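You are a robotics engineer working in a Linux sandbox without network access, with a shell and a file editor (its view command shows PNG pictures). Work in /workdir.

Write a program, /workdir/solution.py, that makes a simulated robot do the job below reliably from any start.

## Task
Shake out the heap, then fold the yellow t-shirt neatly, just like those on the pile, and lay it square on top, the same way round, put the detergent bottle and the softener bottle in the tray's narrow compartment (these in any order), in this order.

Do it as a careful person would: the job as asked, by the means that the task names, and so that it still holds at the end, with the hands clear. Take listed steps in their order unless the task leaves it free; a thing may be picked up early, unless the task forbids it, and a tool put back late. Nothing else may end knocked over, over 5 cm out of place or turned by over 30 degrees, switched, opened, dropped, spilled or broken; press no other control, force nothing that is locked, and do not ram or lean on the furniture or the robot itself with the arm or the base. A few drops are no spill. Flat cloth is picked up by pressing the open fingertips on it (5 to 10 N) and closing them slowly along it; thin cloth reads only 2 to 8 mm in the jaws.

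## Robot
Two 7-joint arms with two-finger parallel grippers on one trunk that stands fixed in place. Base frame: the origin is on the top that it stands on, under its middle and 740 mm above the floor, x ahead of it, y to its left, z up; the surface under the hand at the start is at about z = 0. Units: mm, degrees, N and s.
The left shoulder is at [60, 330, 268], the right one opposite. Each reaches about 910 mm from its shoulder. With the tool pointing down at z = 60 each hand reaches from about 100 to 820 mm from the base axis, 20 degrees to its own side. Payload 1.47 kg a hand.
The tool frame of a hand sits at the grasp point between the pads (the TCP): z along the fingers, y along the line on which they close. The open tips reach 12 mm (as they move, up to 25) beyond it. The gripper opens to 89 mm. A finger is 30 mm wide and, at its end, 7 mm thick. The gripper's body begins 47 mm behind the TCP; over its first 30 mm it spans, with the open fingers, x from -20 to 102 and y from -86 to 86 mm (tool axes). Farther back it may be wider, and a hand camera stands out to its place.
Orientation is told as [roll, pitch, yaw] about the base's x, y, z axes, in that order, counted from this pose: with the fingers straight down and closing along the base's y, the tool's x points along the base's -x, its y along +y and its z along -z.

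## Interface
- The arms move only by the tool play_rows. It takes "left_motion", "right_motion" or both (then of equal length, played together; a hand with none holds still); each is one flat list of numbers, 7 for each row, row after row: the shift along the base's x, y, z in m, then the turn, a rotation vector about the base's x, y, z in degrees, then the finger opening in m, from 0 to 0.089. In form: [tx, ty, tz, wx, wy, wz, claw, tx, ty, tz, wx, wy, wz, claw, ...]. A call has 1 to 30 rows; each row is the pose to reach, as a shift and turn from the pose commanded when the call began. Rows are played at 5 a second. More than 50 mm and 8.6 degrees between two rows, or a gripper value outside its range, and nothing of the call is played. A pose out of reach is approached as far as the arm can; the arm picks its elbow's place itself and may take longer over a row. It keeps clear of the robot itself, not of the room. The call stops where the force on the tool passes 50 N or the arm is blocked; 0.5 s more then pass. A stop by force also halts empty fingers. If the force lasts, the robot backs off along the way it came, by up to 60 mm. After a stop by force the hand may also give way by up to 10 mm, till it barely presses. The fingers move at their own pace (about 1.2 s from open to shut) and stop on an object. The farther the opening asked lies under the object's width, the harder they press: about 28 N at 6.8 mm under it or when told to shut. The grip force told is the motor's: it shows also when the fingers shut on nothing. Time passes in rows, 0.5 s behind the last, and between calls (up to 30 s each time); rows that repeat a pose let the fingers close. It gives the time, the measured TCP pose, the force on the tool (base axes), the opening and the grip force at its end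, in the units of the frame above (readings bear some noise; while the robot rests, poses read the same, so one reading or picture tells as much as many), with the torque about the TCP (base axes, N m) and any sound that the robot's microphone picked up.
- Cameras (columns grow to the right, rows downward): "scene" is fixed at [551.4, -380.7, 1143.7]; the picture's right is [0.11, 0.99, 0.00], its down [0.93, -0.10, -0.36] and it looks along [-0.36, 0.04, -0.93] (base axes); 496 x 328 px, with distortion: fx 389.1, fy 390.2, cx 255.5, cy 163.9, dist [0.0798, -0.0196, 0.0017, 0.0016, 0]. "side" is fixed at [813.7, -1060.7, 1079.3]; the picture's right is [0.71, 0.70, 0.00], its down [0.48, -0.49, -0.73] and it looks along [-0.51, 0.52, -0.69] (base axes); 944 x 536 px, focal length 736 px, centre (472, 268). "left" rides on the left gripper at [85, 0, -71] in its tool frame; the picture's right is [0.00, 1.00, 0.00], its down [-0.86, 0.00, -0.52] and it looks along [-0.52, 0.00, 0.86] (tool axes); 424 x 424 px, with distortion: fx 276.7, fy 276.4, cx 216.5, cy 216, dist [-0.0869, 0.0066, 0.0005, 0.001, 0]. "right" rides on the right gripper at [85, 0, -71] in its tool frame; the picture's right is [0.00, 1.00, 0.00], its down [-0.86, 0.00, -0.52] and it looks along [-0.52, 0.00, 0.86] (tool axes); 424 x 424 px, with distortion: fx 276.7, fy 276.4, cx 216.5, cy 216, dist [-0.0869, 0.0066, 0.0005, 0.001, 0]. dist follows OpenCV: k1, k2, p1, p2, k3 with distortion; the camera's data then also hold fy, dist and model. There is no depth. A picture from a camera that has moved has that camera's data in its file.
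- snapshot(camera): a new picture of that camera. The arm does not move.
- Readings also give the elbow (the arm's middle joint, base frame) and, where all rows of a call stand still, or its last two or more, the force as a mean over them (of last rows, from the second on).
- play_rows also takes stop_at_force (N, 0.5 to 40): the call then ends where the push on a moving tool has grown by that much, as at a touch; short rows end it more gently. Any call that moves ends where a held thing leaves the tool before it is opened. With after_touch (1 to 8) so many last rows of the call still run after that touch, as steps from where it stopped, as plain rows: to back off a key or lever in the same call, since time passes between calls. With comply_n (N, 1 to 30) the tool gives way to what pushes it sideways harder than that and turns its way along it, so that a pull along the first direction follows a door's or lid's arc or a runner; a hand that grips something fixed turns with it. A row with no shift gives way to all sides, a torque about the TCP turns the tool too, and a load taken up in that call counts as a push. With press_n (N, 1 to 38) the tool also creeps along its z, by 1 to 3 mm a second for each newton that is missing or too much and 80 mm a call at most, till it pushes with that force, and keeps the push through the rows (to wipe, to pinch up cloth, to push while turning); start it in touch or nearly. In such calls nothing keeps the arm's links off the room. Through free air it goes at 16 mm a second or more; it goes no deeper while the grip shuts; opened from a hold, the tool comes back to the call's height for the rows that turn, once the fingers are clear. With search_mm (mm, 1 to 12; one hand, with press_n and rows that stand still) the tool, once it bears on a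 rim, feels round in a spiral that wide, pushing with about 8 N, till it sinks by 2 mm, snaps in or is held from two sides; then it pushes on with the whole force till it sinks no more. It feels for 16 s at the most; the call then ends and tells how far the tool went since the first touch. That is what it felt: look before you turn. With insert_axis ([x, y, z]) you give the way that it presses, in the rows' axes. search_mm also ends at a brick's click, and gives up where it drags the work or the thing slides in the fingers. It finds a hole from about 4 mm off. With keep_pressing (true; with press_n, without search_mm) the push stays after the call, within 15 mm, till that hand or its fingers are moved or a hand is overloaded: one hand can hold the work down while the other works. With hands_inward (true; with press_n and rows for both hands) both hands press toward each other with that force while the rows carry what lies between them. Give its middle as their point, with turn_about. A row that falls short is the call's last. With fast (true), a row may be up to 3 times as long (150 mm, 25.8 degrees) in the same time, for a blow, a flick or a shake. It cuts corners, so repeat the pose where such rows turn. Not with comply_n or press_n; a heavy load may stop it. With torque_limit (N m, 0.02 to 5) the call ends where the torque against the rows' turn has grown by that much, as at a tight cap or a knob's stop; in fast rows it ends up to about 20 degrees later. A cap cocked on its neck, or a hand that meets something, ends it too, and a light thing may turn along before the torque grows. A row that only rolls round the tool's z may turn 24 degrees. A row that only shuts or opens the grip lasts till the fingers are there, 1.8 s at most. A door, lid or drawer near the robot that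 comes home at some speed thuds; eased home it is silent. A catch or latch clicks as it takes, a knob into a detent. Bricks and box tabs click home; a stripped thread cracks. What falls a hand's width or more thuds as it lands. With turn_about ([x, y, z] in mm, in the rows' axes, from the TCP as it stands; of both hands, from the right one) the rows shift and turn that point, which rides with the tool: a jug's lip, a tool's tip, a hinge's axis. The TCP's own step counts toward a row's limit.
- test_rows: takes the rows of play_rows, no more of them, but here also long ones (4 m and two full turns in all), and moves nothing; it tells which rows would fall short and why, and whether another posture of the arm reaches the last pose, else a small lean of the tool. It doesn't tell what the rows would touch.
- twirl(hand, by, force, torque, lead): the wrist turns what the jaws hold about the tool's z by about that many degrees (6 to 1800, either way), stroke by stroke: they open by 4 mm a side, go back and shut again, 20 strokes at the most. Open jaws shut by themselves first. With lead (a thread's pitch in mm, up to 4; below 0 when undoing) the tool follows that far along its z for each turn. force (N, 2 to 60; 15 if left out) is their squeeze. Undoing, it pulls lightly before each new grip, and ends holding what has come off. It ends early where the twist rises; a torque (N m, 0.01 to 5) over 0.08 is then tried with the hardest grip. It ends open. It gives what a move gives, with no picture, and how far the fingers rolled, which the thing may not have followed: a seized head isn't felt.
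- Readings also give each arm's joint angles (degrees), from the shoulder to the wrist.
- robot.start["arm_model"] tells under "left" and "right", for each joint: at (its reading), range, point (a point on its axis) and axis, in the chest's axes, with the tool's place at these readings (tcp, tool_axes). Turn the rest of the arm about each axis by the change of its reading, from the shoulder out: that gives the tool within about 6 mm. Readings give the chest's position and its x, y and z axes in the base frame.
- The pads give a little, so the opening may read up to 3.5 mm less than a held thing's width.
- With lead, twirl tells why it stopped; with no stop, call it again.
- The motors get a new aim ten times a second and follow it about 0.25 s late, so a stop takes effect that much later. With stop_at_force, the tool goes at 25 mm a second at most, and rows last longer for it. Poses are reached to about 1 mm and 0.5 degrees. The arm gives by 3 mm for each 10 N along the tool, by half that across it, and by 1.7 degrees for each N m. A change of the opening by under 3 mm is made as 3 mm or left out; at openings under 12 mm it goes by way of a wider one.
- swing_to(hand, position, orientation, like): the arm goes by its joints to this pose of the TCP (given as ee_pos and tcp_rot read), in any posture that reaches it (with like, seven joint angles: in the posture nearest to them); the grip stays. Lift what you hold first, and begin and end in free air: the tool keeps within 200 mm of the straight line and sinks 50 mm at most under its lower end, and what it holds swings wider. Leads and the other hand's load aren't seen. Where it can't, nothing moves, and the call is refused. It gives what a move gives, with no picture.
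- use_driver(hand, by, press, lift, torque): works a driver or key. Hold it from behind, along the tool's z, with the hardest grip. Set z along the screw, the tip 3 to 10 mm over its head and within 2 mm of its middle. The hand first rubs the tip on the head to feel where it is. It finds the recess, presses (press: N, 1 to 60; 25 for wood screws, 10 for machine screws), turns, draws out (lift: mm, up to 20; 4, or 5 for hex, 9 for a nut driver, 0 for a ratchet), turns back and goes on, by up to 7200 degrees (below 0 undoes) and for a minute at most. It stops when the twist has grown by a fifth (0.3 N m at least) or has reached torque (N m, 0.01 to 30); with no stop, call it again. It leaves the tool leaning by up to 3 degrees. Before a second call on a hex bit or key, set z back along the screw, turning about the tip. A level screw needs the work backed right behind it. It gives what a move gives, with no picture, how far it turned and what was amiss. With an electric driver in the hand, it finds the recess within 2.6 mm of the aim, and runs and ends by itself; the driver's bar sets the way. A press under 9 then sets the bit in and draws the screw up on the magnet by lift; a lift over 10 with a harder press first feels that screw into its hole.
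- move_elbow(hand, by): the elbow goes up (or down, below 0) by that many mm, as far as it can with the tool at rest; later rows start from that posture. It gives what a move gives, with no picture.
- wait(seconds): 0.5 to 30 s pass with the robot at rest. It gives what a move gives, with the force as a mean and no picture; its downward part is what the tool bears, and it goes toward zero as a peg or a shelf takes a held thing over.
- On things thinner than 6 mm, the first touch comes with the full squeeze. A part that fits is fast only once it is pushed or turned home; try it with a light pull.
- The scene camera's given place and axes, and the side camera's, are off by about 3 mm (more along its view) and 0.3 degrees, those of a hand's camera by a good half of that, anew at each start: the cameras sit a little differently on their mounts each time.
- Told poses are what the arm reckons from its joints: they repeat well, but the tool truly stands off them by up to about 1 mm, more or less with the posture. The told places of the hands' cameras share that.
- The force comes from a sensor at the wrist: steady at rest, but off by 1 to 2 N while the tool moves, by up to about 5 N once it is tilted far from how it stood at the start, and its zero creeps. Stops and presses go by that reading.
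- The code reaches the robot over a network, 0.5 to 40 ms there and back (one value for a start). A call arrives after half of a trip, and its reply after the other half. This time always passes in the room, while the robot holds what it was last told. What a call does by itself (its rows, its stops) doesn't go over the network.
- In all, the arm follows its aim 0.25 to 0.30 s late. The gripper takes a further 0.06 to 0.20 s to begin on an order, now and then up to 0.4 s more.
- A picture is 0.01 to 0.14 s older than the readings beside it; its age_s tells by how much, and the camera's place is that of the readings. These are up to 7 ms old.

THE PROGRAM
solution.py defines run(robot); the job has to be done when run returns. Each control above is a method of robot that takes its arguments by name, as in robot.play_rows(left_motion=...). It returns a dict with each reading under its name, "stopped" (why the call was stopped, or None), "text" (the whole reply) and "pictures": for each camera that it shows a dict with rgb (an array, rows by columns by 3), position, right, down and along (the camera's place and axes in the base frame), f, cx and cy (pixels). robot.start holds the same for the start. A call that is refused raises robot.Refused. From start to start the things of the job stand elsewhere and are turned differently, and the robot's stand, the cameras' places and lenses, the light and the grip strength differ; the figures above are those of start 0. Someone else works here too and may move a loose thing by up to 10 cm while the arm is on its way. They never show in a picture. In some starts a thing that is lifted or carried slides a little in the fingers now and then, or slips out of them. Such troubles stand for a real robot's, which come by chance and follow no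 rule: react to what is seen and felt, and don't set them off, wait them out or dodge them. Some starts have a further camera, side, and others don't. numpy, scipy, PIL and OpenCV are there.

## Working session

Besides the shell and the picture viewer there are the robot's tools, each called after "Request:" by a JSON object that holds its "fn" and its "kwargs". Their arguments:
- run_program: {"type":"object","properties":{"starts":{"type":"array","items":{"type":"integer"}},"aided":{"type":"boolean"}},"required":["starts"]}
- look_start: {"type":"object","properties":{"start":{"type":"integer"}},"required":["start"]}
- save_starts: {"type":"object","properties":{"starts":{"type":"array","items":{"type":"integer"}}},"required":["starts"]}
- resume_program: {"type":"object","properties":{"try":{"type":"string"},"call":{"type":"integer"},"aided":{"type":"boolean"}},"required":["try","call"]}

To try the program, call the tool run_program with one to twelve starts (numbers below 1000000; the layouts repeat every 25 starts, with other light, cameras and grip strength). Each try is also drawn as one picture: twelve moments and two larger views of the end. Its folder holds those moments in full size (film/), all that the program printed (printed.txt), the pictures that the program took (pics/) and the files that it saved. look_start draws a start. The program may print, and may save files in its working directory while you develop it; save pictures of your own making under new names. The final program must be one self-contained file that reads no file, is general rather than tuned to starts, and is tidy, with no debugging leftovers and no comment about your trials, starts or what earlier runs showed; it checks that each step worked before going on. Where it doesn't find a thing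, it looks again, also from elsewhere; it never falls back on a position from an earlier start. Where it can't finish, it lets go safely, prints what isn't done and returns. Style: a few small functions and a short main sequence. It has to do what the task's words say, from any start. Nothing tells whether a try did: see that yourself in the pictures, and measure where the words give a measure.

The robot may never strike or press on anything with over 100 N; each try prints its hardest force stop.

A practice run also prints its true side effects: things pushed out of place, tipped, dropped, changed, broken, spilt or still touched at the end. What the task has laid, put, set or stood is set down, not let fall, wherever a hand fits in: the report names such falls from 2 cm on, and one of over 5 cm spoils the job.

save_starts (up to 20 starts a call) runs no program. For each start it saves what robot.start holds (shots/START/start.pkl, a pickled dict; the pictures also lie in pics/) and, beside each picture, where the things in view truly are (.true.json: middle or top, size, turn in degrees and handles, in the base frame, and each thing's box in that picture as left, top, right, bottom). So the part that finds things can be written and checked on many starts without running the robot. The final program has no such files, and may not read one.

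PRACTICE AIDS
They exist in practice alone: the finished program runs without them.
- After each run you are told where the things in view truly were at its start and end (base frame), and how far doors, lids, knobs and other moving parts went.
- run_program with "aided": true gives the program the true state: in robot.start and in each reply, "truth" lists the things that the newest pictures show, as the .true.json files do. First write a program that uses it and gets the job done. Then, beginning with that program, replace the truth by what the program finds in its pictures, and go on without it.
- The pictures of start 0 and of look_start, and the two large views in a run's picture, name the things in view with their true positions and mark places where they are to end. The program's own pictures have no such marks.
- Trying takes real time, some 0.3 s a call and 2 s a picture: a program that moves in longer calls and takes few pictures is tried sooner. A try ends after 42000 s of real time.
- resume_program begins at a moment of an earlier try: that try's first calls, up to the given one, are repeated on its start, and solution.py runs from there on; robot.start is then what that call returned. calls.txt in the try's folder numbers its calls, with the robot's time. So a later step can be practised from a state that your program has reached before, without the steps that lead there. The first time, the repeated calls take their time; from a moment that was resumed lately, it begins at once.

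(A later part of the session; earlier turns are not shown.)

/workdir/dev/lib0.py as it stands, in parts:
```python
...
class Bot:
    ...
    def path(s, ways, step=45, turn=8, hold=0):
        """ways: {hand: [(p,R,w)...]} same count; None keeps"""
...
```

View /workdir/runs/036_start526/film.png

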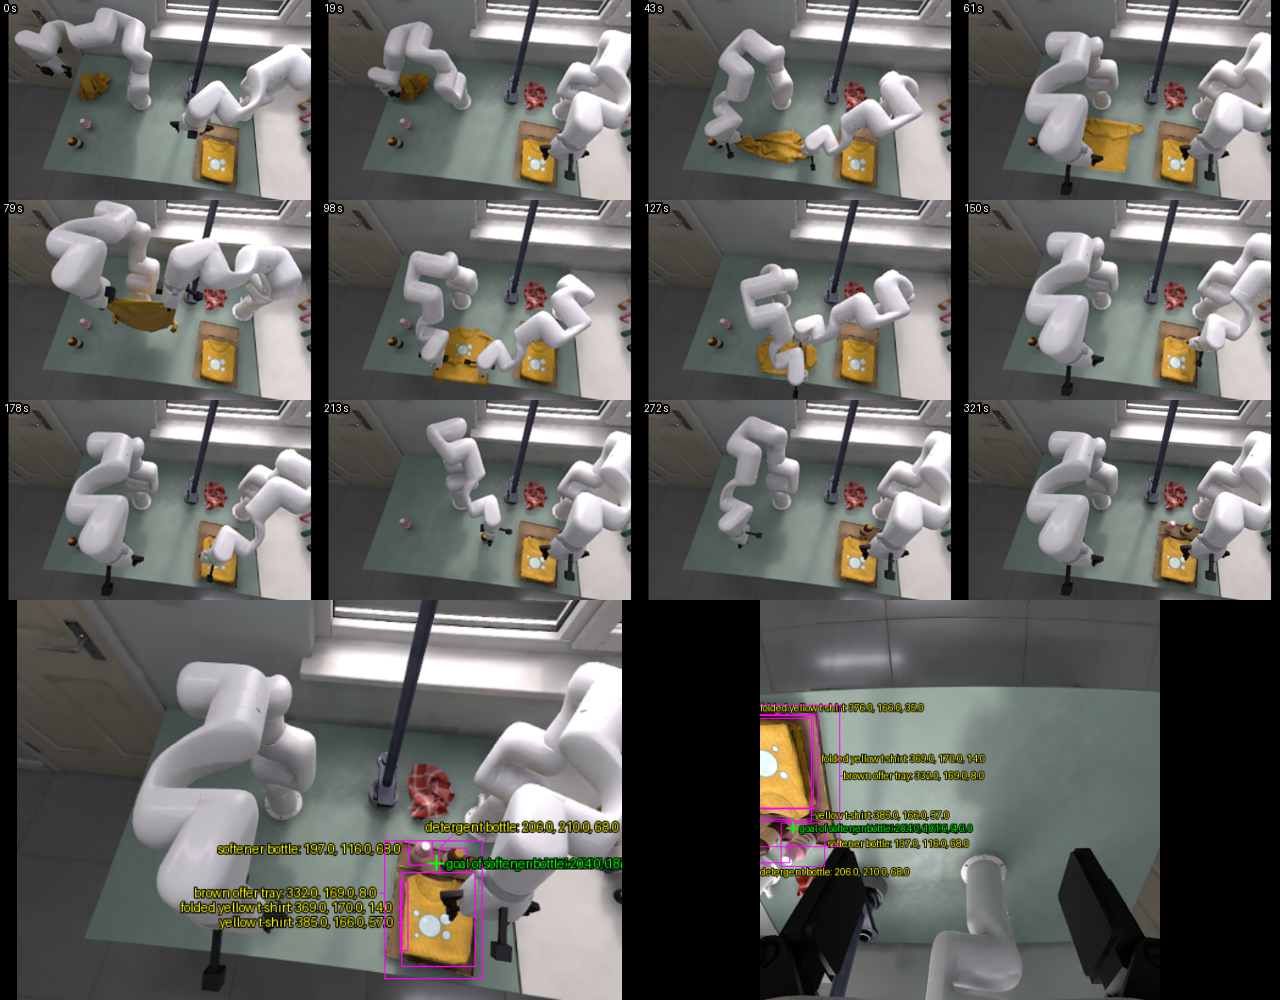

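```bash
cd /workdir; python3 - <<'E'
import glob, os, cv2, numpy as np
rows=[]
for s in (531,532,524):
    fs=sorted(glob.glob(f'runs/036_start{s}/pics/*.png'))
    fs=[f for f in fs if not os.path.basename(f).startswith('000')][:9]
    ims=[]
    for f in fs:
        im=cv2.resize(cv2.imread(f),(200,200),interpolation=cv2.INTER_AREA)
        cv2.putText(im,f'{s} '+os.path.basename(f)[:-4],(3,13),0,0.42,(255,255,255),1)
        ims.append(im)
    rows.append(np.hstack(ims))
cv2.imwrite('dev/v036c.png',np.vstack(rows))
E
for r in 035 036; do for d in runs/${r}_start*; do echo -n "$d $(wc -l < $d/calls.txt) "; grep -c "left the tool" $d/printed.txt; done; done
```

```text
runs/035_start512 139 0
runs/035_start513 157 1
runs/035_start514 142 0
runs/035_start515 139 0
runs/035_start516 155 0
runs/035_start517 159 1
runs/035_start518 158 1
runs/035_start519 141 0
runs/035_start520 144 0
runs/035_start521 143 0
runs/035_start522 140 0
runs/035_start523 143 0
runs/036_start524 171 1
runs/036_start525 154 1
runs/036_start526 172 2
runs/036_start527 141 0
runs/036_start528 140 0
runs/036_start529 143 0
runs/036_start530 153 1
runs/036_start531 141 0
runs/036_start532 161 0
runs/036_start533 140 0
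runs/036_start534 140 0
runs/036_start535 140 0
```

View /workdir/dev/v036c.png

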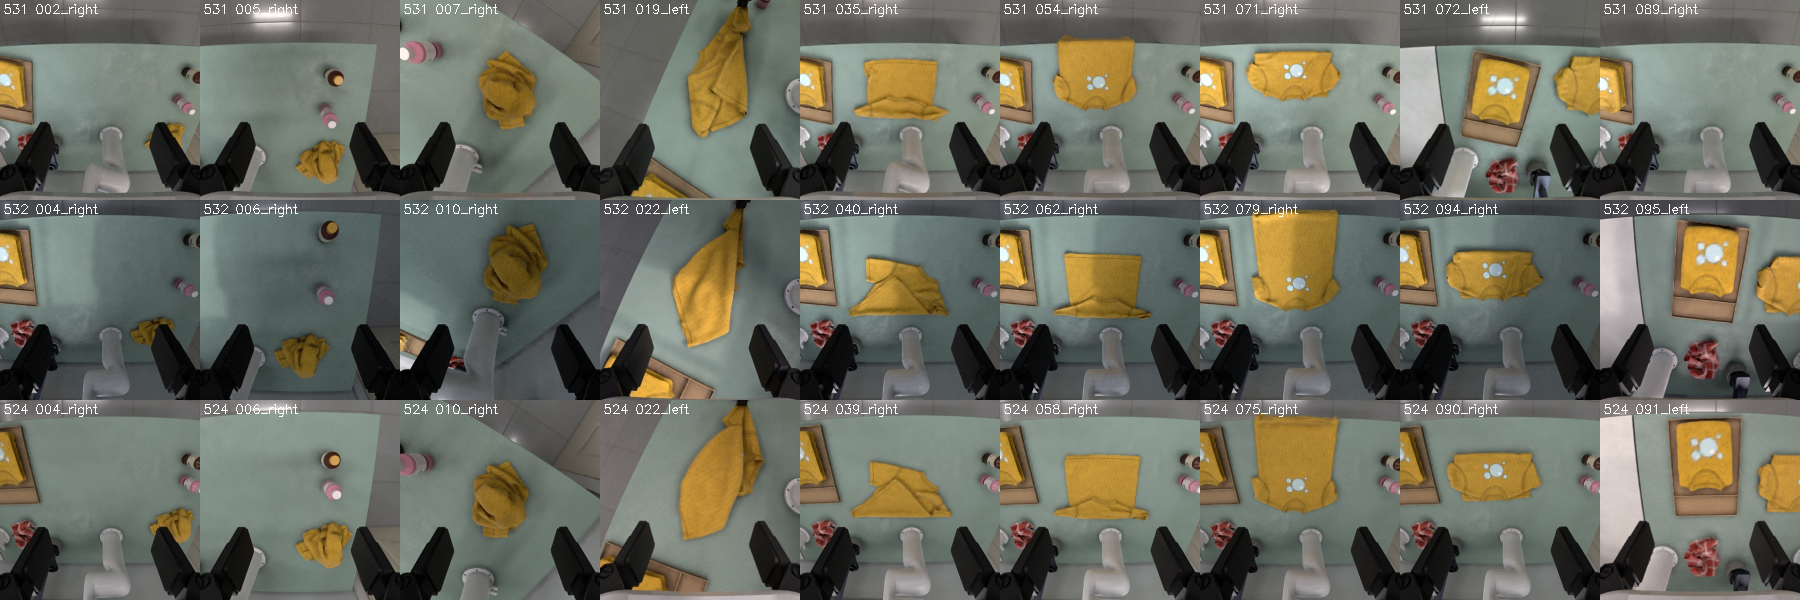

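```bash
cd /workdir; cmp solution.py dev/rel_035.py && echo "solution.py unchanged"; python3 -m py_compile solution.py && echo compiles; grep -nE "open\(|truth|pickle|imwrite|import os" solution.py; python3 - <<'E'
import glob, os
for d in sorted(glob.glob('runs/035_start*')+glob.glob('runs/036_start*')):
    fs=[os.path.basename(f)[:-4].split('_')[1] for f in sorted(glob.glob(d+'/pics/*.png')) if not os.path.basename(f).startswith('000')]
    lefts=[i for i,c in enumerate(fs) if c=='left']
    print(d[-3:], 'extra spreadings:', lefts[1]-lefts[0]-4)
E
```

```text
solution.py unchanged
compiles
512 extra spreadings: 0
513 extra spreadings: 0
514 extra spreadings: 0
515 extra spreadings: 0
516 extra spreadings: 1
517 extra spreadings: 0
518 extra spreadings: 0
519 extra spreadings: 0
520 extra spreadings: 0
521 extra spreadings: 0
522 extra spreadings: 0
523 extra spreadings: 0
524 extra spreadings: 1
525 extra spreadings: 0
526 extra spreadings: 0
527 extra spreadings: 0
528 extra spreadings: 0
529 extra spreadings: 0
530 extra spreadings: 0
531 extra spreadings: 0
532 extra spreadings: 1
533 extra spreadings: 0
534 extra spreadings: 0
535 extra spreadings: 0
```

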